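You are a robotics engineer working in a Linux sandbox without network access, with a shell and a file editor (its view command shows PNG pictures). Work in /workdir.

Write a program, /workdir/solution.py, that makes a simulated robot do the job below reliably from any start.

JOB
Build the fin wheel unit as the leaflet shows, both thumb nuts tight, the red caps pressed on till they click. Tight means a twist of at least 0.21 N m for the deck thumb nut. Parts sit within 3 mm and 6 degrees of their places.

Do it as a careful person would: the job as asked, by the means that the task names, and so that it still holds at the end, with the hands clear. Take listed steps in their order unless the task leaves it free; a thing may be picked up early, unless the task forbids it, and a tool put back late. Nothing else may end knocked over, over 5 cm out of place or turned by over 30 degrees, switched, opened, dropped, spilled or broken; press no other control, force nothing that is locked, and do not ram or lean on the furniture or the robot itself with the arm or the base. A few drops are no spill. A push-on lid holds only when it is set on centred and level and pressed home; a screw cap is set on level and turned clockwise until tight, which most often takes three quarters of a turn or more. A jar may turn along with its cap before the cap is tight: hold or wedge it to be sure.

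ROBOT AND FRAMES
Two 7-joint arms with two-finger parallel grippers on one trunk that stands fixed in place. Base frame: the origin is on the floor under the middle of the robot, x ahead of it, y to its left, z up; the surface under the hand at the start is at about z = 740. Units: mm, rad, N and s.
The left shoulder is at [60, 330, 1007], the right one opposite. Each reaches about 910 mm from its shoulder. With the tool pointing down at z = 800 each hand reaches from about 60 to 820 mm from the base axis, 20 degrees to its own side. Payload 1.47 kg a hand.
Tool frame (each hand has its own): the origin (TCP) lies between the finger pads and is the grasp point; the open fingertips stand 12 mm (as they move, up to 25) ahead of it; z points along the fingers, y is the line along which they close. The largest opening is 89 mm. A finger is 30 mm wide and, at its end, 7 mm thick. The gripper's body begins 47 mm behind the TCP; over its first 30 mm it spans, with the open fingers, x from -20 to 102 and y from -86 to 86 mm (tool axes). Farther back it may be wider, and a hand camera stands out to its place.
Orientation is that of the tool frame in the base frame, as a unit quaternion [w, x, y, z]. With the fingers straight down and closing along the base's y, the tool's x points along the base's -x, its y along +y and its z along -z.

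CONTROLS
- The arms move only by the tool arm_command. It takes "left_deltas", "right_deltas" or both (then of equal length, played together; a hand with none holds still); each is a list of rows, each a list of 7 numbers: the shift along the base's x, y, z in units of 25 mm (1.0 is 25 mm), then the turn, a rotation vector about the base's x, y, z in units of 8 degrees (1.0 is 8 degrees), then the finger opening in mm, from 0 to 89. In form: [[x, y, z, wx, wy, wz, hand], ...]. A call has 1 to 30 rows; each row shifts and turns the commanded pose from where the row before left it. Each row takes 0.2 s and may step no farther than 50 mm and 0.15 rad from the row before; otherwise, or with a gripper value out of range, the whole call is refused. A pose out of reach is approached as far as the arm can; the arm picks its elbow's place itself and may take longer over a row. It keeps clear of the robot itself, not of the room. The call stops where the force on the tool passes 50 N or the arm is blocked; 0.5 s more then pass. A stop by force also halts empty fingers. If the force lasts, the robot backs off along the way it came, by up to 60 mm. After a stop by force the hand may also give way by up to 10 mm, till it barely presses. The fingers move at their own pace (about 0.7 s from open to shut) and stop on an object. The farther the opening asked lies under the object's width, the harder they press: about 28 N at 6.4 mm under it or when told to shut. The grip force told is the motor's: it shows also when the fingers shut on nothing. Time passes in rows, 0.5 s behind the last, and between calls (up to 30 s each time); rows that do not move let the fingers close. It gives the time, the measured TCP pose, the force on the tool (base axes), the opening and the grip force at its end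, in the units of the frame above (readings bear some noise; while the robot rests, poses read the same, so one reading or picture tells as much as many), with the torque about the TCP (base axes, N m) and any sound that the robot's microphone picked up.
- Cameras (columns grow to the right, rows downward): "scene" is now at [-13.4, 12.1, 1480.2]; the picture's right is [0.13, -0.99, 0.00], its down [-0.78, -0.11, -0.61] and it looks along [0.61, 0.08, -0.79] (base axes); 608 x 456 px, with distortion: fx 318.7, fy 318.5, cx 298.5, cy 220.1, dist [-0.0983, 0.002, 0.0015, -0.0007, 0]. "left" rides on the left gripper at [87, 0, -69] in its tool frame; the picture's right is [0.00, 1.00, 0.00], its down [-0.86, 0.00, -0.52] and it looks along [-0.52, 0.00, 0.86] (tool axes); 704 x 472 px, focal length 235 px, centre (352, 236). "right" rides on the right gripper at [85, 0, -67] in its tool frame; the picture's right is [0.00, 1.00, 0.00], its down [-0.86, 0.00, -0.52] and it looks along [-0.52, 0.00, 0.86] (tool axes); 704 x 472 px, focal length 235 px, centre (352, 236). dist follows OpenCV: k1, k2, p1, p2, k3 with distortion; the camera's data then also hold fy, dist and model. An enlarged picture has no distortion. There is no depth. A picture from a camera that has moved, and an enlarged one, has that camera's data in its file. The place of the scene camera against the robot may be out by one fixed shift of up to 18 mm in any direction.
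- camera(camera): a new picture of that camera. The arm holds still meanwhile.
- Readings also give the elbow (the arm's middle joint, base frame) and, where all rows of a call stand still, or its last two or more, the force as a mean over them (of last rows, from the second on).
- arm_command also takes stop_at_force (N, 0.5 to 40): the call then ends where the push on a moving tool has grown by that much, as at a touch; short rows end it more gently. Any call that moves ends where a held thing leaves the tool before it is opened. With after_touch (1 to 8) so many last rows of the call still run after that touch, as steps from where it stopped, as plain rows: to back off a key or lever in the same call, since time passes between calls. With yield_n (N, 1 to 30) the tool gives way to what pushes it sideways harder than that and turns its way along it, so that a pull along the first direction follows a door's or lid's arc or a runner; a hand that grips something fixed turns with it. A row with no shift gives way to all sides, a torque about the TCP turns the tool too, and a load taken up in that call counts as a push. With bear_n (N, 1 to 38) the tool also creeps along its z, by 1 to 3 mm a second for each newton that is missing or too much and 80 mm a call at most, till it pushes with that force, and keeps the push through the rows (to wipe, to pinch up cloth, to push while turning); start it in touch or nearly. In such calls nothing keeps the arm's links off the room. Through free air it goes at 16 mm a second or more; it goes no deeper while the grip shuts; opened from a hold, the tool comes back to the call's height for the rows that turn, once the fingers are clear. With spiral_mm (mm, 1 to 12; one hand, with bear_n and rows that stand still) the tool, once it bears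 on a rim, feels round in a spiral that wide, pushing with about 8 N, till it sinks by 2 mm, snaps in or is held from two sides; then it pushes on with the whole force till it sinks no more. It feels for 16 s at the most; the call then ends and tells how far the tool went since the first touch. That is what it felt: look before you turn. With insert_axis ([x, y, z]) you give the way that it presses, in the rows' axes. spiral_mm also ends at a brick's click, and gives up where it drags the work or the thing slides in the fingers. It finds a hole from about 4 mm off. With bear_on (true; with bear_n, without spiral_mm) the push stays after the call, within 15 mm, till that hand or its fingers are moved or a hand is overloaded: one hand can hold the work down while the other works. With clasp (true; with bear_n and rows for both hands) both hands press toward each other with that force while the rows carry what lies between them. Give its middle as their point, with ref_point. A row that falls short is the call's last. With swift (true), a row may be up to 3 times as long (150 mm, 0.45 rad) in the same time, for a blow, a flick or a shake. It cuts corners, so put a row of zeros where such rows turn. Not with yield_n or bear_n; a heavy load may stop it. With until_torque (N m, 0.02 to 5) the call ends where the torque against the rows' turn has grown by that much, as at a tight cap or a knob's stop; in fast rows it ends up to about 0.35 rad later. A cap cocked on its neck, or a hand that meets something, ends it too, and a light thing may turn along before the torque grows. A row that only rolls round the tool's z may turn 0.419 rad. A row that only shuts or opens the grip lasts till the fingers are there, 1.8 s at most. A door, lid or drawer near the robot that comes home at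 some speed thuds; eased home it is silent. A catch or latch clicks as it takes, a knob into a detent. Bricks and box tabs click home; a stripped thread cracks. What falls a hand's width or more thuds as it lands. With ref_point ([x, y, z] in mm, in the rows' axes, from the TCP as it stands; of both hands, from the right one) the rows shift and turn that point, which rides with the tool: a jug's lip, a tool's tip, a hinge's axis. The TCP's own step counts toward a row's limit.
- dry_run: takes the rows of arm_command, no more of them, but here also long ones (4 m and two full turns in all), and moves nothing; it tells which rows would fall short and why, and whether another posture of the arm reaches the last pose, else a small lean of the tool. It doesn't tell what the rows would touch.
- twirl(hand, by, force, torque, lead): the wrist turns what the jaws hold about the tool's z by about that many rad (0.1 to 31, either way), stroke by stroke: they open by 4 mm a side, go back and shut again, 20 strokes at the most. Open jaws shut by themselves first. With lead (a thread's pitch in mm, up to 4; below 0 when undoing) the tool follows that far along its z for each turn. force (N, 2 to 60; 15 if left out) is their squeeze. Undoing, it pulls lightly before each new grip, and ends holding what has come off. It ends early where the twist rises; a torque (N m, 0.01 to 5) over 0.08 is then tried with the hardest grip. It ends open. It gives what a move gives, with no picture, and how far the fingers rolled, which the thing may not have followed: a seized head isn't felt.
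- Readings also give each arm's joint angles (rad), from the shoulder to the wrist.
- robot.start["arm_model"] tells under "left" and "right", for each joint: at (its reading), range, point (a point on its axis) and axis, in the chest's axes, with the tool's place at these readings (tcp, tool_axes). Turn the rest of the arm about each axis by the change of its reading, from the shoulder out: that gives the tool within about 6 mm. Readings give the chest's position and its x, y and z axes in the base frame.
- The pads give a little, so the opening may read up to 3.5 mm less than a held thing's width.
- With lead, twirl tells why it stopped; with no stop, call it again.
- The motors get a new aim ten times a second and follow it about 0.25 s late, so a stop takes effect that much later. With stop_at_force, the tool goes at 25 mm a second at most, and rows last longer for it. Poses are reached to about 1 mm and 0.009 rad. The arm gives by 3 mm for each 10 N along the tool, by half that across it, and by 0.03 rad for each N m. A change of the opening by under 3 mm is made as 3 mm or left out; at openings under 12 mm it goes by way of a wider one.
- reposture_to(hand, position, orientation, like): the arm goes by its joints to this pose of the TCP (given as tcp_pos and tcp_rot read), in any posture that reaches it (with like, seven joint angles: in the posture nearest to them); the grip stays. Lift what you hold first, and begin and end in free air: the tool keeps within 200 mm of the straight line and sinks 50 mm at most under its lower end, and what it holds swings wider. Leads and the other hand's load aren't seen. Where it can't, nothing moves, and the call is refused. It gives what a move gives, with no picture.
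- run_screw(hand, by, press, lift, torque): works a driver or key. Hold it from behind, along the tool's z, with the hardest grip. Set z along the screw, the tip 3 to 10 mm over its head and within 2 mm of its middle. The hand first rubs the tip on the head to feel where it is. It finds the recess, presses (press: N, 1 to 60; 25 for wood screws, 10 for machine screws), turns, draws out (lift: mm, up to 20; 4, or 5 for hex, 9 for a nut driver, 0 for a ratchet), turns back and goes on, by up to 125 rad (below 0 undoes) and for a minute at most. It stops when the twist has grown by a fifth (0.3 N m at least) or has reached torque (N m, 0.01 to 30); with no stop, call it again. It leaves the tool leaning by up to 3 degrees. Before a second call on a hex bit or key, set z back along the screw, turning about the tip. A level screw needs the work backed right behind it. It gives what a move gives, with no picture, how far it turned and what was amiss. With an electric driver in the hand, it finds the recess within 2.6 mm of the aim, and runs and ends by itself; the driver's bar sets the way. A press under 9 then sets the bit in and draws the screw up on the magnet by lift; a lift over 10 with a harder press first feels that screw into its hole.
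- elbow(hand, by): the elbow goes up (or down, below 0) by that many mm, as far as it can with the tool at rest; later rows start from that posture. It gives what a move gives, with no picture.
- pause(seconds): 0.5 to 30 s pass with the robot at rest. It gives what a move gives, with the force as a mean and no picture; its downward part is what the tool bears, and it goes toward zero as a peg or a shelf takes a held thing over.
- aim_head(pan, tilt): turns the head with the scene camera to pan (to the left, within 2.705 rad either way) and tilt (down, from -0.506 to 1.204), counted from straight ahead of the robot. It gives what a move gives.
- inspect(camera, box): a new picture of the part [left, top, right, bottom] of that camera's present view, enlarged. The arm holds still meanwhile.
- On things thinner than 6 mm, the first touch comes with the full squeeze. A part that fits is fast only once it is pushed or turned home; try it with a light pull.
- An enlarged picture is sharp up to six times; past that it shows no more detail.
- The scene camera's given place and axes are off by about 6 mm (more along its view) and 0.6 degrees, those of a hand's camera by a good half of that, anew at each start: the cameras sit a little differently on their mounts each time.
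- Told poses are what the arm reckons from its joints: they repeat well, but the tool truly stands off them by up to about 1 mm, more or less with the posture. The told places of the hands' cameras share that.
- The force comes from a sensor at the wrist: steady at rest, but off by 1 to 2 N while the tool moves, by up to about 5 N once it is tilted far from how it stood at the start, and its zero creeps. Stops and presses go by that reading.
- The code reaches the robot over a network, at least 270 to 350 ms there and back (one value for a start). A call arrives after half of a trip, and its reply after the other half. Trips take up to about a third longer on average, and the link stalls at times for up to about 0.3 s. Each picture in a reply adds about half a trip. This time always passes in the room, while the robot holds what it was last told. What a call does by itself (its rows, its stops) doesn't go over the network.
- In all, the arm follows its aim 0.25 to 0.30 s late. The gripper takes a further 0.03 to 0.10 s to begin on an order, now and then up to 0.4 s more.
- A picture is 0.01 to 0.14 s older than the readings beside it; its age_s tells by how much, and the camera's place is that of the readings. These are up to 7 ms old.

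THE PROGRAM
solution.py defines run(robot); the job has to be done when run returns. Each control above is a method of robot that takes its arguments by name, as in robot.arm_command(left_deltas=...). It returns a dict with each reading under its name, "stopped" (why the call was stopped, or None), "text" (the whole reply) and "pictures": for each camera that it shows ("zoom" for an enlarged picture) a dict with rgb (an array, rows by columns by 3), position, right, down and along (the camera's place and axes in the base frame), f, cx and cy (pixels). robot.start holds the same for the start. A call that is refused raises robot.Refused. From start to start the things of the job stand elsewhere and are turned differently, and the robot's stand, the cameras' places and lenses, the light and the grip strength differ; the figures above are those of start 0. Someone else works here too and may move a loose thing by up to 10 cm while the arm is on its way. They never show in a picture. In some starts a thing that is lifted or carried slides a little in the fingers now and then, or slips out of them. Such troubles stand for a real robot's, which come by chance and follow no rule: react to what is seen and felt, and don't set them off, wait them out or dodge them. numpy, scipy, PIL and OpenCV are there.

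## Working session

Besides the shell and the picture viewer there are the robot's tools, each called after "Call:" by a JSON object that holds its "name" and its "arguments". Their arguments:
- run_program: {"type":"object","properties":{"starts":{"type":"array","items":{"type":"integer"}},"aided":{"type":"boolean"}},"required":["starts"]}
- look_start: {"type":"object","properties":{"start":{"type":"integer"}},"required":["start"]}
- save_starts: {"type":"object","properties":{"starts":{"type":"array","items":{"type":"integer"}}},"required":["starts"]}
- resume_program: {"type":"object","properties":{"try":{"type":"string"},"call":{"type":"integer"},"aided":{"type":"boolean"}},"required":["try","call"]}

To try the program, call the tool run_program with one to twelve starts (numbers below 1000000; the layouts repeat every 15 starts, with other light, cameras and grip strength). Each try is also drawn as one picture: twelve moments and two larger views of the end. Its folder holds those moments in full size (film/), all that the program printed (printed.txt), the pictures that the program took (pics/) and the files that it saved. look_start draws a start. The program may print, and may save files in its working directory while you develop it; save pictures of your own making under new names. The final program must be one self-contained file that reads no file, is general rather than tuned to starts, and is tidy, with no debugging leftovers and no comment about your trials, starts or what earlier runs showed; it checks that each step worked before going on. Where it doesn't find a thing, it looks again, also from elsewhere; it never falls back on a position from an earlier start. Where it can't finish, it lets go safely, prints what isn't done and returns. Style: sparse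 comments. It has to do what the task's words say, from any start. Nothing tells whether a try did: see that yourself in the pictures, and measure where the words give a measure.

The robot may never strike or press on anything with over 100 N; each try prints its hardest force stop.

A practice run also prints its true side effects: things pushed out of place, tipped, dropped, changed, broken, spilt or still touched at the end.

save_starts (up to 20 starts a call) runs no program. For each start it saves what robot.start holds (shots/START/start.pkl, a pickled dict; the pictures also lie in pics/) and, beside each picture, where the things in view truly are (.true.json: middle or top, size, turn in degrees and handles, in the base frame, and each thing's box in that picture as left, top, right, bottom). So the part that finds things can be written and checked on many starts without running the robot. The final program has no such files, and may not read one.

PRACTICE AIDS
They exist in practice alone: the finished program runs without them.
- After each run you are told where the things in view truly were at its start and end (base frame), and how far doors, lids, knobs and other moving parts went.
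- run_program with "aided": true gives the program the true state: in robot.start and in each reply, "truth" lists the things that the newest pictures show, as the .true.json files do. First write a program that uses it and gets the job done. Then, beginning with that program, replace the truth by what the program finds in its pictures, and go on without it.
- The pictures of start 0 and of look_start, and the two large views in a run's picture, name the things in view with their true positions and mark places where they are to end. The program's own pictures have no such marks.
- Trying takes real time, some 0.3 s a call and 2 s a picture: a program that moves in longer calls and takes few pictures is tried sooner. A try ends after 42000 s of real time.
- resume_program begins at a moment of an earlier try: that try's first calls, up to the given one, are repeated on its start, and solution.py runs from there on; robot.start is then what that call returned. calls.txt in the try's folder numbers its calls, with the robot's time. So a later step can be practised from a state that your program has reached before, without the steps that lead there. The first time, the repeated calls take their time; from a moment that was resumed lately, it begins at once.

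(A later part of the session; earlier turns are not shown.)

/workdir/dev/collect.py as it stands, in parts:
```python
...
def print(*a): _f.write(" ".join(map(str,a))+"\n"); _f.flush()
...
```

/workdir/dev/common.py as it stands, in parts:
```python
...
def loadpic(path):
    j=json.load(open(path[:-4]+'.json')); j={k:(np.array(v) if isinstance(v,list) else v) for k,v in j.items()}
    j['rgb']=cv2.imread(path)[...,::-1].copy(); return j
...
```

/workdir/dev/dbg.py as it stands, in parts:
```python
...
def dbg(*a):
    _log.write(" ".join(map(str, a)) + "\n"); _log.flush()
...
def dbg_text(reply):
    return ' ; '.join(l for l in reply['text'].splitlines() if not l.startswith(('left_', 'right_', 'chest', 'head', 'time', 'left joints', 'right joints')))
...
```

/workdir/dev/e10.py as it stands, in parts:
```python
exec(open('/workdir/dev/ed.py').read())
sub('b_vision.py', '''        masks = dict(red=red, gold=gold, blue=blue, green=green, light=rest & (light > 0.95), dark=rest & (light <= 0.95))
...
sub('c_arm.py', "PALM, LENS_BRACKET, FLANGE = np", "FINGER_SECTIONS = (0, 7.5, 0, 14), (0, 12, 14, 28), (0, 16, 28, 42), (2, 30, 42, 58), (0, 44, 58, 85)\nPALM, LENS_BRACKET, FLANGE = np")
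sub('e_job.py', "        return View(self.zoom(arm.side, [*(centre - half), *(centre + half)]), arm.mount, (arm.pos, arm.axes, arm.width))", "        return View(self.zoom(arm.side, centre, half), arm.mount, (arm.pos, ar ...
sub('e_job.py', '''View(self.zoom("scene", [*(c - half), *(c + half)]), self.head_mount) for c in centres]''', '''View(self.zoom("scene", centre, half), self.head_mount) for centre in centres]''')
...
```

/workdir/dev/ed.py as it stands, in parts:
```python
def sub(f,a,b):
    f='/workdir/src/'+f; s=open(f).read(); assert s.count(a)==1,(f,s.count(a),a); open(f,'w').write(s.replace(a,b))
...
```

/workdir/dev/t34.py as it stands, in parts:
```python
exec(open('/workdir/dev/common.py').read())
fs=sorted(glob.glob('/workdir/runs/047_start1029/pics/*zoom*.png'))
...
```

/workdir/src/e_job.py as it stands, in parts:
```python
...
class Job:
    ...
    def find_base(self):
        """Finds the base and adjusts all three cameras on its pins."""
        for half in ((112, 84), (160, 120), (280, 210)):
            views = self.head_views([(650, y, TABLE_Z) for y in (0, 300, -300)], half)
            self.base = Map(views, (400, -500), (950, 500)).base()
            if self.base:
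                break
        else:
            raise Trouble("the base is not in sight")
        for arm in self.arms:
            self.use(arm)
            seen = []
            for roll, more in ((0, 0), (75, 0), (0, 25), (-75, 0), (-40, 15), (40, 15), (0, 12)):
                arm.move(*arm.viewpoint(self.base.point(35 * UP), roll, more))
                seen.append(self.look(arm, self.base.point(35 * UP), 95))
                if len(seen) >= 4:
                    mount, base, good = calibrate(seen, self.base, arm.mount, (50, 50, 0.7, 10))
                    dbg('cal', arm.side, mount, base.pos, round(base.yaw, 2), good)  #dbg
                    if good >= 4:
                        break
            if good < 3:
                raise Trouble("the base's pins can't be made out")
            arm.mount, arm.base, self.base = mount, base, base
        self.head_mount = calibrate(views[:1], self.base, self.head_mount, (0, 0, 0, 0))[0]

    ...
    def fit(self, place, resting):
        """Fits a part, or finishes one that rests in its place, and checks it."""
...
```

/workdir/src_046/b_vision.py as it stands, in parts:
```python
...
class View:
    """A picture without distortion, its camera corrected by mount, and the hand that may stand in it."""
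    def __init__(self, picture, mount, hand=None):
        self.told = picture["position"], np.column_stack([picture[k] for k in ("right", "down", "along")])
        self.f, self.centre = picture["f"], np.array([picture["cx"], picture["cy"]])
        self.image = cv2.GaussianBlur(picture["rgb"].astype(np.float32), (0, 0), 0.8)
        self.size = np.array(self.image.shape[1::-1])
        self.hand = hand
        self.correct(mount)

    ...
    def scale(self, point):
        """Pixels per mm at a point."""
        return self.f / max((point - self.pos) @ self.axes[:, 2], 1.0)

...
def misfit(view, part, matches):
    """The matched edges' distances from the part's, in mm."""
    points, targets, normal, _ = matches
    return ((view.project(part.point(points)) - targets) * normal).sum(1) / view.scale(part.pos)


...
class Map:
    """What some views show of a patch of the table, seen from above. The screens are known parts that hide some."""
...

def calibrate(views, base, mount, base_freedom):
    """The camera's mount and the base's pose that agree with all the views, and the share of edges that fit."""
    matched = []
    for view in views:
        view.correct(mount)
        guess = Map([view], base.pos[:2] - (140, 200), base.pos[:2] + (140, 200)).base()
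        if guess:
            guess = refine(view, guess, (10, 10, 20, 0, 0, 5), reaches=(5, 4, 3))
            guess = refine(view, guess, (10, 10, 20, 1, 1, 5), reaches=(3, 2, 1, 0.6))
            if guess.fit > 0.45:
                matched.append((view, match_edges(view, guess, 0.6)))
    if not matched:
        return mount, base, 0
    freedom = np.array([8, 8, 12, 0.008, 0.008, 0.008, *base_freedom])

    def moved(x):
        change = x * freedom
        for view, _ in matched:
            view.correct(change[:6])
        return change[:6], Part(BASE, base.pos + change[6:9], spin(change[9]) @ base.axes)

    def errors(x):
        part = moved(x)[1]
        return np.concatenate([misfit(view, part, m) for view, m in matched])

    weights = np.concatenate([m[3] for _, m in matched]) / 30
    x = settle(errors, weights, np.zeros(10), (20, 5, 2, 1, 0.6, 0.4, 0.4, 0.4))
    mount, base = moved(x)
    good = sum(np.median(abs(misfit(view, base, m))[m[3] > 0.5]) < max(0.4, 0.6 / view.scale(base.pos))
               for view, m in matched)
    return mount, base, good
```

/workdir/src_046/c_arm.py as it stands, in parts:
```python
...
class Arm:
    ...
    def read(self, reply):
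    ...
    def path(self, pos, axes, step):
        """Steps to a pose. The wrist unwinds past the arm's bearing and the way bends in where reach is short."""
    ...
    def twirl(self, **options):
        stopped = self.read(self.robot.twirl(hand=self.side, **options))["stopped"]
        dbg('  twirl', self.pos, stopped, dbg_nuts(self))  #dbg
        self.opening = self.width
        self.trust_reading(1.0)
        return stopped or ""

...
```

```bash
cd /workdir && cat > dev/t36.py <<'E'
exec(open('/workdir/dev/common.py').read())
import os
src=open('/workdir/src/b_vision.py').read()
src=src[src.index('def calibrate'):].replace("    return mount, base, good","    print('   ',np.array([np.median(abs(misfit(view, base, m))[m[3] > 0.5]) for view, m in matched]), 'limits', np.array([max(0.4, 0.6 / view.scale(base.pos)) for view,m in matched]))\n    return mount, base, good")
exec(src)
for run in sys.argv[1:]:
    fs=sorted(glob.glob(f'/workdir/runs/{run}/pics/*zoom*.png'),key=lambda f:int(os.path.basename(f).split('_')[0]))[:20]
    P=[loadpic(f) for f in fs]
    hv=[View(p,np.zeros(6)) for p in P[:3]]
    base=Map(hv,(400,-500),(950,500)).base(); print(run)
    k=3
    for side in 'LR':
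        seen=[]
        for i in range(7):
            if k>=len(P) or P[k]['position'][2]>1300: break
            seen.append(View(P[k],np.zeros(6))); k+=1
            if len(seen)>=4:
                m,b,g=calibrate(seen,base,np.zeros(6),(50,50,.7,10)); print(side,len(seen),g,m[:3],m[3:]*1000,b.pos,round(b.yaw,2))
                if g>=4: break
        base=b
E
python3 dev/t36.py 047_start1029 047_start1030 047_start1031 047_start1025; sed -n '/^def misfit/,/^def refine/p' src/b_vision.py
```

```text
047_start1029
    [0.14 0.12 0.18 0.13] limits [0.4 0.4 0.4 0.4]
L 4 4 [2.42 0.14 2.21] [-6.44  0.35  0.05] [674.82  49.97 740.34] 0.04
    [0.12 0.11 1.53 0.21] limits [0.4 0.4 0.4 0.4]
R 4 3 [-3.4  -0.82  0.59] [6.08 0.8  0.61] [674.91  48.85 740.27] 0.21
    [0.18 0.09 1.34 0.44 0.46] limits [0.4 0.4 0.4 0.4 0.4]
R 5 2 [-3.51 -0.94  0.6 ] [ 4.54  1.69 -0.38] [674.72  48.93 740.25] 0.31
    [0.51 0.39 1.   0.56 0.26 0.51] limits [0.4 0.4 0.4 0.4 0.4 0.4]
R 6 2 [-3.34 -1.36  0.67] [ 3.16  1.52 -0.67] [674.64  49.19 740.33] 0.43
    [0.61 0.5  0.93 0.67 0.19 0.42 0.08] limits [0.4 0.4 0.4 0.4 0.4 0.4 0.4]
R 7 2 [-3.06 -1.06  0.56] [ 4.43  0.16 -0.42] [674.59  49.3  740.37] 0.38
047_start1030
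    [0.11 0.18 0.22 0.11] limits [0.4 0.4 0.4 0.4]
L 4 4 [ 1.6   3.37 -5.99] [-6.15 -0.51 -0.59] [ 674.78 -100.27  740.22] -0.08
    [0.08 0.12 0.31 0.13] limits [0.4 0.4 0.4 0.4]
R 4 4 [-0.28 -0.14 -5.02] [ 3.15  2.4  -0.21] [ 676.42 -100.08  741.5 ] -0.32
047_start1031
    [0.09 0.08 0.14 0.09] limits [0.4 0.4 0.4 0.4]
L 4 4 [ 0.24 -1.34 -1.72] [-1.2   1.37 -0.91] [675.68  -0.02 739.92] 0.04
    [0.11 0.14 0.17 0.14] limits [0.4 0.4 0.4 0.4]
R 4 4 [-3.68 -1.88 -1.41] [1.76 2.5  1.33] [675.83   0.08 740.44] 0.08
047_start1025
    [0.09 0.1  0.13 0.13] limits [0.4 0.4 0.4 0.4]
L 4 4 [-1.46 -0.81 -4.04] [4.85 5.88 3.75] [675.1  -51.18 740.3 ] 0.26
    [0.18 0.12 0.17 0.09] limits [0.4 0.4 0.4 0.4]
R 4 4 [2.16 0.11 2.74] [ 2.12 -1.09 -1.52] [674.95 -51.07 741.08] -0.09
def misfit(view, part, matches):
    """The matched edges' distances from the part's, in mm."""
    points, targets, normal, _ = matches
    return ((view.project(part.point(points)) - targets) * normal).sum(1) / view.scale(part.pos)


def settle(errors, weights, x, slacks):
    """Robust least squares. x is in units of its prior spread; slacks are the errors expected, round by round."""
    for slack in slacks:
        e = errors(x)
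        slopes = np.column_stack([(errors(x + 1e-3 * d) - e) / 1e-3 for d in np.eye(len(x))])
        w = weights / (slack ** 2 + e ** 2)
        x = x - np.linalg.solve(slopes.T * w @ slopes + np.eye(len(x)), slopes.T * w @ e + x)
    return x


def refine(view, part, freedom, frame=np.eye(3), others=(), reaches=(1.5, 0.8, 0.5)):
```

```bash
cd /workdir && python3 - <<'E'
exec(open('/workdir/dev/ed.py').read())
sub('b_vision.py','''"""The camera's mount and the base's pose that agree with all the views, and the share of edges that fit."""''','''"""The camera's mount and the base's pose that agree best with the views, and how far off each view is then."""''')
sub('b_vision.py','''        return mount, base, 0
''','''        return mount, base, np.zeros(0)
''')
sub('b_vision.py','''    good = sum(np.median(abs(misfit(view, base, m))[m[3] > 0.5]) < max(0.4, 0.6 / view.scale(base.pos))
               for view, m in matched)
    return mount, base, good
''','''    return mount, base, np.array([np.median(abs(misfit(view, base, m))[m[3] > 0.5]) for view, m in matched])
''')
sub('e_job.py','''mount, base, good = calibrate(seen, self.base, arm.mount, (50, 50, 0.7, 10))''','''mount, base, off = calibrate(seen, self.base, arm.mount, (50, 50, 0.7, 10))''')
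sub('e_job.py','''round(base.yaw, 2), good)  #dbg
                    if good >= 4:
                        break
            if good < 3:
''','''round(base.yaw, 2), off)  #dbg
                    if sum(off < 0.4) >= 4:
                        break
            if sum(off < 1.5) < 3:
''')
E
python3 dev/build.py; grep -n "def sight_unit" -A14 solution.py | head -5; sed -n '/^def refine/,/^def locate_held/p' src/b_vision.py; cat dev/sum.sh
```

```text
1800 lines
1356:    def sight_unit(self, arm, view, near):
1357-        """The base as this picture shows it; the near part may hide some of its pins."""
1358-        if near.shape is PLATE:
1359-            return arm.base
1360-        edges = BASE.edges[BASE.edges[:, 2] > POST_Z * (PLATE not in self.needed())]
def refine(view, part, freedom, frame=np.eye(3), others=(), reaches=(1.5, 0.8, 0.5)):
    """Fits the part's pose to the picture's edges.

    freedom: how far it may shift along (mm) and turn about (degrees) the frame's axes. Sets fit, the share
    of its visible edges that were found.
    """
    freedom = np.asarray(freedom, float)
    free = freedom > 0

    def moved(x):
        change = np.zeros(6)
        change[free] = x * freedom[free]
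        return part.moved(frame @ change[:3], turn(frame @ np.radians(change[3:])))

    x = np.zeros(free.sum())
    for reach in reaches:
        matches = match_edges(view, moved(x), reach, others)
        if not len(matches[0]):
            return Part(part.shape, part.pos, part.axes)
        x = settle(lambda x: misfit(view, moved(x), matches), matches[3] / 3, x, np.array([0.6, 0.3, 0.25]) * reach)
    found = moved(x)
    close = abs(misfit(view, found, matches)) < max(part.shape.vague, 0.7 / view.scale(found.pos))
    found.fit = float((close * matches[3]).sum() / max(len(close), 40))
    return found


def spread(limit, step):
    n = int(round(limit / step))
    return np.arange(-n, n + 1) * step


def rough_pose(view, guess, edges, places):
    """The best of these places for an upright part, and the best spin there."""
    shape, grain = guess.shape, view.grain(guess.pos)
    plain = edges[edges[:, 9] == 0]
    pos, axes = best_pose(view, grain, plain if len(plain) else edges, places, guess.axes)
    if shape.period == 60:
        spins = np.array([axes @ spin(a) for a in spread(30, 1.5)])
        pos, axes = best_pose(view, grain, shape.edges[shape.edges[:, 9] == 1], pos, spins)
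    return pos, axes


def locate(view, guess, within, others=(), freedom=(3, 3, 0, 0, 0, 5)):
    """The exact place and spin of an upright part that stands within so many mm of the guess."""
    shape, pos, axes = guess.shape, guess.pos, guess.axes
    edges = shape.edges[unhidden(view, guess, others)]
    if len(edges) < 30:
        return Part(shape, pos, axes)
    places = pos + np.array(list(product(spread(within, 0.7), spread(within, 0.7), [0])))
    if shape is PLATE:
        spins = np.array([spin(a) @ axes for a in spread(3, 0.75)])[:, None]
        pos, axes = best_pose(view, view.grain(pos), edges[::4], places, spins)
    else:
        pos, axes = rough_pose(view, guess, edges, places)
    return refine(view, Part(shape, pos, axes), np.multiply(freedom, [1] * 5 + [shape.period > 0]), others=others)


def locate_held(view, guess, frame):
for f in runs/$1*/dbg.txt; do echo "== ${f:5:14} steps $(grep -c STEP $f) caught $(grep push $f | awk '{print $2}' | sort -n | tail -1) stop $(grep -c staged $f) untw $(grep -c UNTWIST $f) $(tail -1 $(dirname $f)/printed.txt | cut -c1-50)"; grep -E "RETRY|STOP|OFF|HEARD|SHORT|SLID|SEARCH|GAVE" $f | cut -c1-150 | head -${2:-6}; done
```

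Call:
{"name": "run_program", "arguments": {"starts": [1029,1030], "aided": true}}

```text
start 1029: the program ran to its end; ended at 1623 s after 606 calls; force stops 0; side effects: none; picture: runs/048_start1029/film.png
truly, at the start (base frame, mm): drive gear middle [494.0, 64.0, 763.0], turned 108.0 degrees; pulling wheel middle [556.0, -177.0, 747.0], turned -87.0 degrees; drive gear middle [667.0, -347.0, 763.0], turned -91.0 degrees; sealing wheel middle [557.0, 169.0, 747.0], turned -116.0 degrees; drive gear middle [569.0, -339.0, 763.0], turned -12.0 degrees; pulling wheel middle [524.0, -63.0, 747.0], turned -134.0 degrees; drive gear middle [764.0, -275.0, 763.0], turned -170.0 degrees; sealing wheel middle [783.0, 114.0, 747.0], turned 99.0 degrees; idler gear middle [770.0, -79.0, 751.0], turned -20.0 degrees; deck plate middle [666.0, 300.0, 751.0], turned -1.0 degrees; wheel cap middle [733.0, 398.0, 747.0], turned -159.0 degrees; wheel cap middle [463.0, 155.0, 747.0], turned 61.0 degrees; wheel cap middle [494.0, 322.0, 747.0], turned 130.0 degrees; wheel cap middle [713.0, 477.0, 747.0], turned 154.0 degrees; deck thumb nut middle [667.0, -111.0, 755.0], turned -15.0 degrees; deck thumb nut middle [539.0, -254.0, 755.0], turned -88.0 degrees
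truly, at the end (base frame, mm): drive gear middle [700.0, 95.0, 783.0], turned 85.0 degrees; pulling wheel middle [650.0, 95.0, 799.0], turned -59.0 degrees; drive gear middle [650.0, 95.0, 783.0], turned -59.0 degrees; sealing wheel middle [700.0, 5.0, 799.0], turned -108.0 degrees; drive gear middle [700.0, 5.0, 783.0], turned 12.0 degrees; pulling wheel middle [700.0, 95.0, 799.0], turned -95.0 degrees; drive gear middle [650.0, 5.0, 783.0], turned -166.0 degrees; sealing wheel middle [650.0, 5.0, 799.0], turned 134.0 degrees; deck plate middle [675.0, 50.0, 796.0], turned -90.0 degrees; wheel cap middle [650.0, 95.0, 813.0], turned 179.0 degrees; wheel cap middle [700.0, 95.0, 813.0], turned 64.0 degrees; wheel cap middle [700.0, 5.0, 813.0], turned 103.0 degrees; wheel cap middle [650.0, 5.0, 813.0], turned 114.0 degrees; deck thumb nut middle [675.0, -60.0, 805.0], turned -88.0 degrees; deck thumb nut middle [675.0, 160.0, 805.0], turned -40.0 degrees
The pads slip on the nut at 0.20 N m, so its tightness is not confirmed.
The pads slip on the nut at 0.20 N m, so its tightness is not confirmed.
The fin wheel unit is built.

start 1030: the program ran to its end; ended at 1580 s after 600 calls; force stops 0; side effects: none; picture: runs/048_start1030/film.png
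truly, at the start (base frame, mm): drive gear middle [687.0, -278.0, 763.0], turned -170.0 degrees; pulling wheel middle [549.0, -97.0, 747.0], turned -3.0 degrees; drive gear middle [632.0, -388.0, 763.0], turned 160.0 degrees; sealing wheel middle [810.0, -50.0, 747.0], turned 113.0 degrees; drive gear middle [811.0, -210.0, 763.0], turned 93.0 degrees; pulling wheel middle [521.0, -10.0, 747.0], turned 52.0 degrees; drive gear middle [725.0, -404.0, 763.0], turned 46.0 degrees; sealing wheel middle [525.0, -233.0, 747.0], turned 95.0 degrees; idler gear middle [479.0, -141.0, 751.0], turned 0.0 degrees; deck plate middle [591.0, 129.0, 751.0], turned 3.0 degrees; wheel cap middle [593.0, 281.0, 747.0], turned -160.0 degrees; wheel cap middle [488.0, 256.0, 747.0], turned -43.0 degrees; wheel cap middle [495.0, 338.0, 747.0], turned -130.0 degrees; wheel cap middle [774.0, 172.0, 747.0], turned -56.0 degrees; deck thumb nut middle [549.0, -387.0, 755.0], turned 86.0 degrees; deck thumb nut middle [577.0, -533.0, 755.0], turned -108.0 degrees
truly, at the end (base frame, mm): drive gear middle [650.0, -55.0, 783.0], turned -174.0 degrees; pulling wheel middle [650.0, -56.0, 799.0], turned -54.0 degrees; drive gear middle [700.0, -56.0, 783.0], turned -142.0 degrees; sealing wheel middle [650.0, -145.0, 799.0], turned 81.0 degrees; drive gear middle [650.0, -145.0, 783.0], turned 81.0 degrees; pulling wheel middle [700.0, -55.0, 799.0], turned 38.0 degrees; drive gear middle [700.0, -145.0, 783.0], turned 107.0 degrees; sealing wheel middle [700.0, -145.0, 799.0], turned 48.0 degrees; idler gear middle [700.0, -101.0, 771.0], turned 11.0 degrees; deck plate middle [676.0, -101.0, 796.0], turned 90.0 degrees; wheel cap middle [650.0, -55.0, 813.0], turned 173.0 degrees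; wheel cap middle [700.0, -55.0, 813.0], turned -71.0 degrees; wheel cap middle [700.0, -145.0, 813.0], turned -170.0 degrees; wheel cap middle [650.0, -145.0, 813.0], turned -84.0 degrees; deck thumb nut middle [675.0, -210.0, 805.0], turned 95.0 degrees; deck thumb nut middle [675.0, 10.0, 805.0], turned -67.0 degrees
Looking again: the drive gear is not where it was seen
The nut holds against 0.21 N m.
The pads slip on the nut at 0.20 N m, so its tightness is not confirmed.
The fin wheel unit is built.
```

```bash
cd /workdir && for r in 1029 1030; do echo == $r; grep -E "cal |twirl|twist|RETRY" runs/048_start$r/dbg.txt | cut -c1-260; done; grep -n "def dbg_nuts" -A8 dev/*.py | head -14; sh dev/sum.sh 048
```

```text
== 1029
cal left [ 2.28  0.13  2.28 -0.01  0.   -0.  ] [674.77  49.94 740.22] 0.06 [0.24 0.12 0.23 0.14]
cal right [-3.49 -0.89  0.67  0.01  0.    0.  ] [674.9   48.88 740.22] 0.22 [0.09 0.07 1.46 0.2 ]
cal right [-3.59 -0.99  0.74  0.    0.   -0.  ] [674.7   48.96 740.21] 0.31 [0.17 0.06 1.28 0.45 0.41]
cal right [-3.33 -1.22  0.66  0.    0.   -0.  ] [674.62  49.19 740.29] 0.38 [0.44 0.36 0.99 0.55 0.24 0.46]
cal right [-3.06 -0.98  0.62  0.    0.   -0.  ] [674.59  49.25 740.32] 0.35 [0.49 0.42 0.93 0.61 0.21 0.41 0.08]
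  twirl [675.2 161.  833.7] None [(-31.0, 809.0)]
  twirl [675.4 160.2 830.8] None [(151.0, 806.0)]
  twirl [675.1 160.  830.1] it turns too hard, or the strokes slip, at about 0.24 N m [(-35.0, 805.0)]
  twist [0.12 0.15 0.12 0.19 0.13 0.14 0.2  0.18 0.11] -0.01 [1.2 0.3 0.1] [(-36.0, 805.0)]
  twist [0.16 0.14 0.15 0.19 0.1  0.13 0.16 0.16 0.11] -0.01 [ 1.4  0.4 -0.1] [(-37.0, 805.0)]
  twist [0.14 0.09 0.15 0.13 0.12 0.15 0.18 0.17 0.14] -0.01 [1.6 0.4 0.3] [(-38.0, 805.0)]
  twist [0.14 0.12 0.15 0.18 0.07 0.13 0.14 0.13 0.11] 0.0 [1.5 0.4 0.3] [(-38.0, 805.0)]
  twist [0.05 0.08 0.13 0.16 0.09 0.14 0.16 0.14 0.15] 0.0 [ 1.3  0.2 -0.1] [(-39.0, 805.0)]
  twist [0.08 0.09 0.14 0.14 0.1  0.1  0.15 0.13 0.13] 0.0 [1.3 0.4 0.3] [(-39.0, 805.0)]
  twist [0.14 0.08 0.15 0.16 0.1  0.15 0.11 0.12 0.16] -0.01 [1.1 0.8 0.1] [(-40.0, 805.0)]
  twirl [674.5 -60.6 831.7] None [(-68.0, 809.0)]
  twirl [675.  -60.5 828.1] None [(113.0, 806.0)]
  twirl [674.3 -60.2 825.6] it turns too hard, or the strokes slip, at about 0.23 N m [(-83.0, 805.0)]
  twist [0.12 0.17 0.15 0.1  0.12 0.06 0.11 0.17 0.08] -0.01 [-0.5 -1.   0.2] [(-84.0, 805.0)]
  twist [0.15 0.15 0.15 0.14 0.13 0.08 0.15 0.18 0.06] -0.01 [-0.4 -0.5  0.2] [(-85.0, 805.0)]
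  twist [0.12 0.14 0.11 0.14 0.12 0.07 0.17 0.16 0.1 ] 0.0 [-0.3 -0.7  0. ] [(-86.0, 805.0)]
  twist [0.14 0.02 0.12 0.17 0.11 0.08 0.15 0.17 0.13] -0.01 [-0.1 -0.5  0.4] [(-86.0, 805.0)]
  twist [0.17 0.15 0.02 0.2  0.14 0.12 0.16 0.17 0.09] -0.02 [ 0.  -0.9  0.4] [(-87.0, 805.0)]
  twist [0.16 0.13 0.16 0.19 0.11 0.1  0.17 0.17 0.15] -0.01 [-0.2 -0.4  0.4] [(-88.0, 805.0)]
  twist [0.15 0.13 0.14 0.17 0.09 0.11 0.15 0.15 0.14] -0.01 [ 0.  -0.9  0.4] [(-88.0, 805.0)]
== 1030
cal left [ 1.56  3.2  -6.01 -0.01 -0.   -0.  ] [ 674.88 -100.2   740.6 ] -0.13 [0.21 0.12 0.19 0.13]
cal right [ 0.04 -0.16 -4.83  0.    0.    0.  ] [ 676.62 -100.25  741.25] -0.36 [0.07 0.16 0.14 0.14]
RETRY the drive gear is not where it was seen
  twirl [676.6   9.5 834. ] None [(-50.0, 809.0)]
  twirl [675.5   9.1 831.7] None [(139.0, 806.0)]
  twirl [675.3   9.1 830.7] it turns too hard, or the strokes slip, at about 0.25 N m [(-62.0, 805.0)]
  twist [0.14 0.21 0.12 0.12 0.2  0.15 0.16 0.12 0.13] -0.01 [ 0.6 -1.   0.4] [(-63.0, 805.0)]
  twist [0.16 0.15 0.11 0.15 0.15 0.15 0.17 0.13 0.11] 0.0 [ 0.3 -0.4  0.3] [(-64.0, 805.0)]
  twist [0.15 0.18 0.09 0.15 0.11 0.15 0.1  0.15 0.11] 0.0 [ 0.6 -0.6  0.3] [(-65.0, 805.0)]
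  twist [0.19 0.19 0.1  0.16 0.16 0.15 0.11 0.15 0.04] -0.01 [ 0.4 -0.5  0.1] [(-66.0, 805.0)]
  twist [0.18 0.17 0.12 0.16 0.16 0.16 0.19 0.14 0.11] -0.01 [ 0.2 -0.5  0.1] [(-66.0, 805.0)]
  twist [0.17 0.15 0.1  0.1  0.15 0.15 0.14 0.12 0.12] 0.0 [ 0.4 -0.6  0.1] [(-67.0, 805.0)]
  twist [0.19 0.17 0.1  0.13 0.12 0.16 0.14 0.12 0.12] 0.0 [ 0.3 -0.7  0. ] [(-67.0, 805.0)]
  twirl [ 675.9 -210.9  833.8] None [(106.0, 809.0)]
  twirl [ 676.2 -211.   829.9] None [(-75.0, 806.0)]
  twirl [ 675.3 -211.3  828.8] the twist at the wrist rose to the torque asked for [(101.0, 805.0)]
  twist [0.13 0.16 0.13 0.14 0.1  0.18 0.12 0.17 0.06] -0.01 [ 0.5 -0.1  0.4] [(100.0, 805.0)]
  twist [0.11 0.17 0.12 0.1  0.18 0.15 0.15 0.16 0.11] -0.01 [ 1.  -0.1  0.7] [(99.0, 805.0)]
  twist [0.17 0.15 0.13 0.16 0.19 0.15 0.16 0.13 0.12] -0.02 [1.  0.4 0.4] [(98.0, 805.0)]
  twist [0.16 0.17 0.09 0.16 0.18 0.15 0.14 0.15 0.13] -0.02 [0.8 0.  0.3] [(97.0, 805.0)]
  twist [0.14 0.17 0.09 0.1  0.16 0.11 0.19 0.14 0.11] -0.02 [1.1 0.  0.4] [(96.0, 805.0)]
  twist [0.19 0.14 0.14 0.19 0.14 0.15 0.16 0.13 0.14] -0.02 [ 0.8 -0.1  0.1] [(96.0, 805.0)]
  twist [0.19 0.14 0.14 0.15 0.15 0.14 0.2  0.13 0.15] -0.02 [ 1.1 -0.2  0.1] [(95.0, 805.0)]
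dev/dbg.py:27:def dbg_nuts(arm):
dev/dbg.py-28-    if 'truth' not in arm.robot.start: return ''
dev/dbg.py-29-    t = arm.robot.inspect(camera=arm.side, box=[200, 150, 500, 400])['truth']
dev/dbg.py-30-    return [(x['yaw'], x['centre'][2]) for x in t if 'nut' in x['name'] and apart(x['centre'], arm.pos) < 9]
dev/dbg.py-31-def dbg_exam(job, views, shape, spot, known, part):
dev/dbg.py-32-    import pickle
dev/dbg.py-33-    with open('exam.pkl', 'ab') as f:
dev/dbg.py-34-        pickle.dump(dict(name=shape.name, spot=spot, known=[(p.shape.name, p.pos, p.axes) for p in known], found=(part.pos, part.axes, part.fit), truth=_truth.get('t'),
dev/dbg.py-35-                         outside=np.packbits(job.outside), oshape=job.outside.shape, low=job.table.low,
== 048_start1029/ steps 17 caught 3 stop 1 untw 1 The fin wheel unit is built.
== 048_start1030/ steps 17 caught 4 stop 0 untw 0 The fin wheel unit is built.
RETRY the drive gear is not where it was seen
```

```bash
cd /workdir && ls dev/*.py | tr '\n' ' '; ls runs | sed 's/_start.*//' | uniq -c | tr '\n' ' '; grep -l "twist" runs/*/dbg.txt | head -30 | tr '\n' ' '; for f in dev/x_*.py; do echo "## $f"; head -30 $f | cut -c1-170; done | head -150
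```

```text
dev/basepos.py dev/build.py dev/collect.py dev/common.py dev/dbg.py dev/e10.py dev/e4.py dev/e5.py dev/e6.py dev/e7.py dev/e8.py dev/e9.py dev/ed.py dev/exam.py dev/held.py dev/lib0.py dev/nutlib.py dev/stats.py dev/t1.py dev/t10.py dev/t11.py dev/t12.py dev/t13.py dev/t14.py dev/t15.py dev/t16.py dev/t17.py dev/t18.py dev/t19.py dev/t2.py dev/t20.py dev/t21.py dev/t22.py dev/t23.py dev/t24.py dev/t25.py dev/t26.py dev/t27.py dev/t28.py dev/t29.py dev/t3.py dev/t30.py dev/t31.py dev/t32.py dev/t33.py dev/t34.py dev/t35.py dev/t36.py dev/t4.py dev/t5.py dev/t6.py dev/t7.py dev/t8.py dev/t9.py dev/v0.py dev/x_cap.py dev/x_drop.py dev/x_dry.py dev/x_flip.py dev/x_jam.py dev/x_nut.py dev/x_track.py dev/x_truth.py       1 002       1 003       1 004       1 005       1 006       3 007       7 008       1 009       1 010       1 011       1 012       1 013       1 014       6 015       1 016       8 017       1 018       1 019      10 022       1 023       1 024       1 025       1 026       5 027       1 028       1 029       2 030       6 031       1 032       1 033       1 034       1 035       6 036       8 037       2 038       1 039       1 040       3 041       6 042       4 043       4 044       3 045      10 046      12 047       2 048 runs/011_start0/dbg.txt runs/012_start0/dbg.txt runs/015_start1/dbg.txt runs/015_start2/dbg.txt runs/015_start3/dbg.txt runs/015_start4/dbg.txt runs/015_start5/dbg.txt runs/015_start6/dbg.txt runs/017_start10/dbg.txt runs/017_start12/dbg.txt runs/017_start13/dbg.txt runs/017_start7/dbg.txt runs/017_start9/dbg.txt runs/022_start11/dbg.txt runs/022_start16/dbg.txt runs/022_start19/dbg.txt runs/022_start21/dbg.txt runs/022_start8/dbg.txt runs/027_start11/dbg.txt runs/027_start12/dbg.txt runs/027_start18/dbg.txt runs/027_start19/dbg.txt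 runs/027_start8/dbg.txt runs/031_start0/dbg.txt runs/031_start2/dbg.txt runs/031_start21/dbg.txt runs/031_start7/dbg.txt runs/031_start8/dbg.txt runs/031_start9/dbg.txt runs/036_start10/dbg.txt ## dev/x_cap.py

def run(robot):
    def show(tag,r):
        dbg(tag,r['left_tcp_pos'],r['left_ft_force'],r['left_ft_torque'],r['left_gripper_width'],dbg_text(r)[:250])
    def look():
        r=robot.inspect(camera='left',box=[264,150,440,268])
        dbg([(t['foot_top_z'],t['tilt']) for t in r['truth'] if t['name']=='wheel cap' and t['centre'][2]>780])
    r=robot.arm_command(left_deltas=[[0,0,-.04,0,0,0,0]]*7); show('down',r)
    r=robot.arm_command(left_deltas=[[0,0,.08,0,0,0,0]]*2); show('up',r)
    r=robot.arm_command(left_deltas=[[0,0,0,0,0,0,36]]); show('open',r)
    r=robot.arm_command(left_deltas=[[0,0,.5,0,0,0,36]]*2); show('up',r); look()
    r=robot.arm_command(left_deltas=[[0,0,0,0,0,0,0]]); show('shut',r)
    r=robot.arm_command(left_deltas=[[0,0,-.08,0,0,0,0]]*12,stop_at_force=5); show('touch',r)
    for n in (15,20,25,30,34,38):
        r=robot.arm_command(left_deltas=[[0]*7]*5,bear_n=n); show('bear %d'%n,r)
    r=robot.arm_command(left_deltas=[[0,0,.5,0,0,0,0]]*4); show('up',r); look()
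## dev/x_drop.py


DROP = {0, 1, 2, 3, 4, 6, 7, 8, 9, 10, 11, 12, 13, 14, 15}
class Job(Job):
    rng = None
    def bring(self, arm, seat):
        key = len(self.built)
        if self.rng is None:
            self.rng = np.random.default_rng(int(abs(self.arms[0].lens).sum() * 1000))
        if key in DROP and self.rng.random() < 0.4: DROP.discard(key)
        if key in DROP and seat.pos[2] > TABLE_Z + 5:
            DROP.discard(key)
            self.rise(arm); pos, axes = self.pose_for(arm, seat)
            kind = self.rng.integers(3)
            if seat.shape is PLATE: kind = 0
            if kind == 0: offset = self.rng.normal(0, 4, 2)
            elif kind == 1: offset = self.base.point(at_height(SHAFTS[self.rng.integers(2, 4)], 0))[:2] - seat.pos[:2] + self.rng.normal(0, 2.5, 2)
            else: offset = self.base.point([self.rng.uniform(-50, 20), self.rng.uniform(-90, 90), 0])[:2] - seat.pos[:2]
            self.travel(arm, pos + at_height(offset, CARRY_Z - seat.pos[2]), axes)
            held, arm.held = arm.held.carried_by(arm), None
            arm.fingers(held.shape.grip + 16)
            self.robot.pause(seconds=1.5)
            self.look(arm, seat.pos, 200)
            dbg('DROPPED', key, held.shape.name, kind, (held.pos - self.base.pos)[:2].round(), dbg_true(Part(held.shape, held.pos - 30 * UP)))
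            raise Trouble("dropped on purpose")
        return super().bring(arm, seat)
## dev/x_dry.py


def run(robot):
    import pickle
    job = Job(robot)
    for arm in job.arms:
        arm.move([470, arm.sign * 380, 1000], tool_axes(arm.sign * 100))
    job.use(None)
    arm = job.arms[0]
    res = []
    for x, y, tilt, roll in product((440, 500, 600, 720, 830), (-150, 50, 300, 500), (-30, 60), (-120, -80, -40, 0, 40, 80, 120)):
        axes = tool_axes(arm.bearing(np.array([x, y, 0.])) + roll, tilt)
        pos = np.array([x, y, 755.]) - axes @ (0, 0, 20)
        spare = min(arm.spare_reach(pos, axes), arm.spare_reach(pos + 90 * UP, axes))
        if spare < 0: continue
        steps = arm.path(pos + 90 * UP, axes, 40)
        rows = []
        for k in range(0, len(steps), 3):
            R = np.eye(3)
            for _, r in steps[k:k + 3]: R = turn(r) @ R
            rows.append([*map(float, sum(s for s, _ in steps[k:k + 3]) / 25), *map(float, np.degrees(turn_of(R)) / 8), 50.0])
        r = robot.dry_run(left_deltas=rows + [[0, 0, -90 / 25, 0, 0, 0, 50]])
        res.append((x, y, tilt, roll, spare, pos - WRIST_BACK * axes[:, 2], len(rows), r['text']))
    pickle.dump(res, open('dry.pkl', 'wb'))
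## dev/x_flip.py


def knock(job, part, t0, t1):
    """takes an upright part and lays it down turned by t1 - t0"""
    room = job.room()
    grip = plan_grip(room, job.arms, part, part, (t0,), False)
    if not grip: return None
    job.hover(grip); job.sight_part(grip.arm, part, 11)
    job.take(grip); arm = grip.arm
    job.rise(arm)
    held, arm.held = arm.held, None
    room = job.room()
    for spot, roll in product(room.free_spots(part, 110)[:60], (40, -40, 0, 80, -80)):
        axes = tool_axes(arm.bearing(spot.pos) + roll, t1)
        p = held.carried_by(Part(None, np.zeros(3), axes))
        low = min(p.bottom, (hand_points(part.shape.grip) @ axes.T)[:, 2].min())
        pos = at_height(spot.pos - p.middle, TABLE_Z - low + 2)
        if room.reaches(arm, pos, axes, 15) and room.clearance((pos + hand_points(part.shape.grip + 12) @ axes.T)[None])[0] > 10: break
    job.travel(arm, at_height(pos, CARRY_Z + 50), axes)
    arm.move(pos, axes, 6, stop_at_force=5)
    arm.fingers(part.shape.grip + 12); job.rise(arm)
    return spot.pos


def run(robot):
    job = Job(robot)
    for arm in job.arms:
        arm.move([470, arm.sign * 380, 1000], tool_axes(arm.sign * 100))
    job.find_base(); job.survey()
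    for shape, t0, t1 in FLIPS:
## dev/x_jam.py

def run(robot):
    S='right'
    def show(tag,r): dbg(tag,r[S+'_tcp_pos'],r[S+'_ft_force'],r[S+'_ft_torque'],r[S+'_gripper_width'],dbg_text(r)[:60]); return r
    def go(rows,**k): return robot.arm_command(**{S+'_deltas':rows},**k)
    r=show('0',robot.start)
    for k in range(10):
        f=np.array(r[S+'_ft_force']); r=show('down',go([[f[0]*.15/50,f[1]*.15/50,-.05,0,0,0,0]]*2))
        if r[S+'_ft_force'][2]>16: break
## dev/x_nut.py


def run(robot):
    s = robot.start
    side = min(('left', 'right'), key=lambda k: abs(s[k + '_tcp_pos'][0] - 675))
    def yaw():
        t = robot.inspect(camera=side, box=[300, 200, 400, 300])['truth']
        return [x['yaw'] for x in t if 'nut' in x['name'] and abs(x['centre'][1] + 60) < 9]
    def show(tag, r, y=True): dbg(tag, np.array(r[side + '_ft_torque'])[2], round(np.degrees(r[side + '_joint angles'][6]), 1), y and yaw(), dbg_text(r)[:110])
    def go(rows, **k): return robot.arm_command(**{side + '_deltas': rows}, **k)
    go([[0, 0, 0, 0, 0, 1, 40]] * 24)
    go([[0] * 7])
    show('turn', go([[0, 0, -.001, 0, 0, -1, 0]] * 22))
    for k in range(16):
        show('step', go([[0, 0, 0, 0, 0, -.125, 0]]))
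    go([[0] * 6 + [40]]); go([[0, 0, 0, 0, 0, 1, 40]] * 15)
    for k in range(3):
        show('tw', robot.twirl(hand=side, by=6, force=60, torque=.33))
    for k in range(3):
        go([[0, 0, 0, 0, 0, 1, 40]] * 12 if k else [[0] * 6 + [40]]); go([[0] * 7])
        show('swift', go([[0, 0, 0, 0, 0, -3, 0]] * 4, swift=True)); go([[0] * 6 + [40]])
    go([[0] * 7])
    for k in range(3):
        show('shake', go([[0, 0, 0, 0, 0, -1.5, 0], [0] * 7, [0, 0, 0, 0, 0, -1.5, 0], [0] * 7], swift=True))
    go([[0] * 6 + [40]])
## dev/x_track.py

def run(robot):
    job=Job(robot)
    for arm in job.arms: arm.move([470, arm.sign * 380, 1000], tool_axes(arm.sign * 100))
    job.use(None)
    for arm in job.arms:
        job.use(arm)
        for p,yaw,tilt in (((690,110),-30,10),((520,300),20,0),((780,330),0,25)):
            p=np.array([p[0],p[1]*arm.sign,930.]); A=tool_axes(yaw*arm.sign,tilt)
            for mode in ('open','corr','half'):
                job.travel(arm,p+[-40,30,10],A); arm.move(p,A); e=[(arm.pos-p)[:2]]; a=[]
                for k in range(1,5):
                    q=p-UP*12*k
```

```bash
cd /workdir && grep -n twirl runs/048_start1029/calls.txt; cat dev/build.py; cat > dev/x_nut2.py <<'E'


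def run(robot):
    s = robot.start
    side = min(('left', 'right'), key=lambda k: abs(s[k + '_tcp_pos'][0] - 675))
    def yaw():
        t = robot.inspect(camera=side, box=[200, 150, 500, 400])['truth']
        return [(x['yaw'], x['centre'][2]) for x in t if 'nut' in x['name'] and abs(x['centre'][1] - 160) < 9]
    def show(tag, r, y=True): dbg(tag, np.array(r[side + '_ft_torque'])[2], round(np.degrees(r[side + '_joint angles'][6]), 1), y and yaw(), r[side + '_gripper_force'], dbg_text(r)[:150])
    def go(rows, **k): return robot.arm_command(**{side + '_deltas': rows}, **k)
    show('start', go([[0] * 6 + [36]]))
    show('tw', robot.twirl(hand=side, by=2.2, force=15, torque=.05, lead=1.25))
    for n in range(3):
        j = np.degrees(go([[0] * 6 + [36]])[side + '_joint angles'][6])
        dbg('joint', j)
        go([[0, 0, 0, 0, 0, 1, 36]] * (8 if n == 0 else 9))
        show('shut', go([[0] * 7]))
        for k in range(18):
            show('step', go([[0, 0, 0, 0, 0, -.125, 0]] * 4))
    go([[0] * 6 + [40]])
E
python3 dev/build.py dev/x_nut2.py
```

```text
200:200 489.0 s twirl
202:202 549.4 s twirl
204:204 585.0 s twirl
318:318 911.2 s twirl
320:320 972.6 s twirl
322:322 1044.2 s twirl
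import sys,glob
final='final' in sys.argv
parts=[open(f).read().rstrip('\n') for f in sorted(glob.glob('/workdir/src/*.py'))]
if not final: parts.insert(1,open('/workdir/dev/dbg.py').read())
s='\n\n\n'.join(p.lstrip('\n') for p in parts)+'\n'
if final: s=''.join(l for l in s.splitlines(True) if '#dbg' not in l)
for a in sys.argv[1:]:
    if a.endswith('.py'): s+=open(a).read()
open('/workdir/solution.py','w').write(s); compile(s,'s','exec'); print(len(s.splitlines()),'lines')
1820 lines
```

Call:
{"name": "resume_program", "arguments": {"try": "048_start1029", "call": 203, "aided": true}}

```text
start 1029: the program ran to its end; ended at 713 s after 125 calls; force stops 0; side effects: none; picture: runs/049_start1029/film.png
truly, at the start (base frame, mm): drive gear middle [494.0, 64.0, 763.0], turned 108.0 degrees; pulling wheel middle [556.0, -177.0, 747.0], turned -87.0 degrees; drive gear middle [667.0, -347.0, 763.0], turned -91.0 degrees; sealing wheel middle [557.0, 169.0, 747.0], turned -116.0 degrees; drive gear middle [569.0, -339.0, 763.0], turned -12.0 degrees; pulling wheel middle [524.0, -63.0, 747.0], turned -134.0 degrees; drive gear middle [764.0, -275.0, 763.0], turned -170.0 degrees; sealing wheel middle [783.0, 114.0, 747.0], turned 99.0 degrees; idler gear middle [770.0, -79.0, 751.0], turned -20.0 degrees; deck plate middle [666.0, 300.0, 751.0], turned -1.0 degrees; wheel cap middle [733.0, 398.0, 747.0], turned -159.0 degrees; wheel cap middle [463.0, 155.0, 747.0], turned 61.0 degrees; wheel cap middle [494.0, 322.0, 747.0], turned 130.0 degrees; wheel cap middle [713.0, 477.0, 747.0], turned 154.0 degrees; deck thumb nut middle [667.0, -111.0, 755.0], turned -15.0 degrees; deck thumb nut middle [539.0, -254.0, 755.0], turned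 -88.0 degrees
truly, at the end (base frame, mm): drive gear middle [700.0, 95.0, 783.0], turned 85.0 degrees; pulling wheel middle [556.0, -177.0, 747.0], turned -87.0 degrees; drive gear middle [650.0, 95.0, 783.0], turned -59.0 degrees; sealing wheel middle [557.0, 169.0, 747.0], turned -116.0 degrees; drive gear middle [700.0, 5.0, 783.0], turned 12.0 degrees; pulling wheel middle [524.0, -63.0, 747.0], turned -134.0 degrees; drive gear middle [650.0, 5.0, 783.0], turned -166.0 degrees; sealing wheel middle [783.0, 114.0, 747.0], turned 99.0 degrees; deck plate middle [675.0, 50.0, 796.0], turned -90.0 degrees; wheel cap middle [733.0, 398.0, 747.0], turned -159.0 degrees; wheel cap middle [463.0, 155.0, 747.0], turned 61.0 degrees; wheel cap middle [494.0, 322.0, 747.0], turned 130.0 degrees; wheel cap middle [713.0, 477.0, 747.0], turned 154.0 degrees; deck thumb nut middle [667.0, -111.0, 755.0], turned -15.0 degrees; deck thumb nut middle [675.0, 160.0, 805.0], turned -36.0 degrees; leaflet middle [966.0, 136.0, 873.0], turned -82.0 degrees
```

```bash
cd /workdir && cut -c1-130 runs/049_start1029/dbg.txt
```

```text
start 0.0 -165.5 [(151.0, 806.0)] 0.1 
tw -0.01 -115.6 [(25.0, 805.0)] 0.1 fingers rolled: 2.199 ; strokes: 3
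joint -115.62288305740012
shut 0.02 -57.1 [(25.0, 805.0)] 22.7 
step 0.02 -60.8 [(21.0, 805.0)] 23.3 
step 0.02 -64.2 [(17.0, 805.0)] 22.6 
step 0.02 -68.0 [(13.0, 805.0)] 23.2 
step 0.01 -71.7 [(9.0, 805.0)] 22.7 
step 0.02 -75.3 [(5.0, 805.0)] 23.1 
step 0.03 -79.0 [(1.0, 805.0)] 22.6 
step 0.01 -82.8 [(-3.0, 805.0)] 23.1 
step 0.02 -86.4 [(-7.0, 805.0)] 23.1 
step 0.01 -90.0 [(-11.0, 805.0)] 23.3 
step 0.0 -93.8 [(-15.0, 805.0)] 23.3 
step 0.01 -97.4 [(-19.0, 805.0)] 22.8 
step 0.01 -101.0 [(-23.0, 805.0)] 23.1 
step 0.02 -104.7 [(-27.0, 805.0)] 23.1 
step 0.09 -108.3 [(-31.0, 805.0)] 22.9 
step 0.14 -111.6 [(-33.0, 805.0)] 23.1 
step 0.14 -115.5 [(-33.0, 805.0)] 22.7 
step 0.11 -119.1 [(-33.0, 805.0)] 22.8 
step 0.1 -123.0 [(-34.0, 805.0)] 23.0 
joint -123.12863017361391
shut 0.02 -56.9 [(-34.0, 805.0)] 22.3 
step 0.1 -60.4 [(-34.0, 805.0)] 22.7 
step 0.15 -64.0 [(-34.0, 805.0)] 22.9 
step 0.13 -67.9 [(-34.0, 805.0)] 23.2 
step 0.16 -71.5 [(-34.0, 805.0)] 22.6 
step 0.19 -74.8 [(-34.0, 805.0)] 23.3 
step 0.13 -78.7 [(-34.0, 805.0)] 23.1 
step 0.1 -82.5 [(-34.0, 805.0)] 22.6 
step 0.12 -86.1 [(-34.0, 805.0)] 22.7 
step 0.09 -89.8 [(-34.0, 805.0)] 22.5 
step 0.09 -93.3 [(-34.0, 805.0)] 23.0 
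step 0.13 -97.0 [(-34.0, 805.0)] 22.8 
step 0.17 -100.6 [(-34.0, 805.0)] 22.7 
step 0.15 -104.2 [(-34.0, 805.0)] 23.3 
step 0.09 -108.0 [(-35.0, 805.0)] 22.9 
step 0.15 -111.7 [(-35.0, 805.0)] 22.6 
step 0.17 -115.7 [(-35.0, 805.0)] 23.1 
step 0.14 -119.3 [(-35.0, 805.0)] 22.9 
step 0.09 -123.1 [(-35.0, 805.0)] 22.8 
joint -123.12863017361391
shut -0.03 -57.1 [(-35.0, 805.0)] 22.0 
step 0.18 -60.5 [(-35.0, 805.0)] 23.6 
step 0.11 -64.2 [(-35.0, 805.0)] 23.0 
step 0.13 -67.7 [(-35.0, 805.0)] 22.9 
step 0.15 -71.3 [(-35.0, 805.0)] 22.9 
step 0.16 -74.9 [(-35.0, 805.0)] 23.2 
step 0.14 -78.5 [(-35.0, 805.0)] 22.6 
step 0.08 -82.3 [(-35.0, 805.0)] 23.2 
step 0.13 -86.0 [(-35.0, 805.0)] 22.8 
step 0.13 -89.5 [(-35.0, 805.0)] 22.9 
step 0.13 -93.4 [(-35.0, 805.0)] 23.2 
step 0.12 -97.0 [(-35.0, 805.0)] 23.2 
step 0.14 -100.9 [(-35.0, 805.0)] 22.5 
step 0.2 -104.1 [(-36.0, 805.0)] 22.3 
step 0.14 -108.3 [(-36.0, 805.0)] 22.6 
step 0.15 -111.6 [(-36.0, 805.0)] 22.9 
step 0.17 -115.2 [(-36.0, 805.0)] 23.1 
step 0.16 -119.1 [(-36.0, 805.0)] 23.1 
step 0.08 -122.6 [(-36.0, 805.0)] 23.1 
```

```bash
cd /workdir && cat runs/0[34]*/dbg.txt | grep "twirl" | sed 's/.*twirl \[[^]]*\]//; s/\[.*//' | sort | uniq -c | sort -rn | head -20
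```

```text
    178  None 
     49  the twist at the wrist rose to the torque asked for 
      5  it turns too hard, or the strokes slip, at about 0.28 N m 
      4  it turns too hard, or the strokes slip, at about 0.29 N m 
      3  it turns too hard, or the strokes slip, at about 0.27 N m 
      2  it turns too hard, or the strokes slip, at about 0.26 N m 
      2  it turns too hard, or the strokes slip, at about 0.24 N m 
      2  it turns too hard, or the strokes slip, at about 0.23 N m 
      1  it turns too hard, or the strokes slip, at about 0.30 N m 
      1  it turns too hard, or the strokes slip, at about 0.25 N m 
      1  it turns too hard, or the strokes slip, at about 0.22 N m 
```

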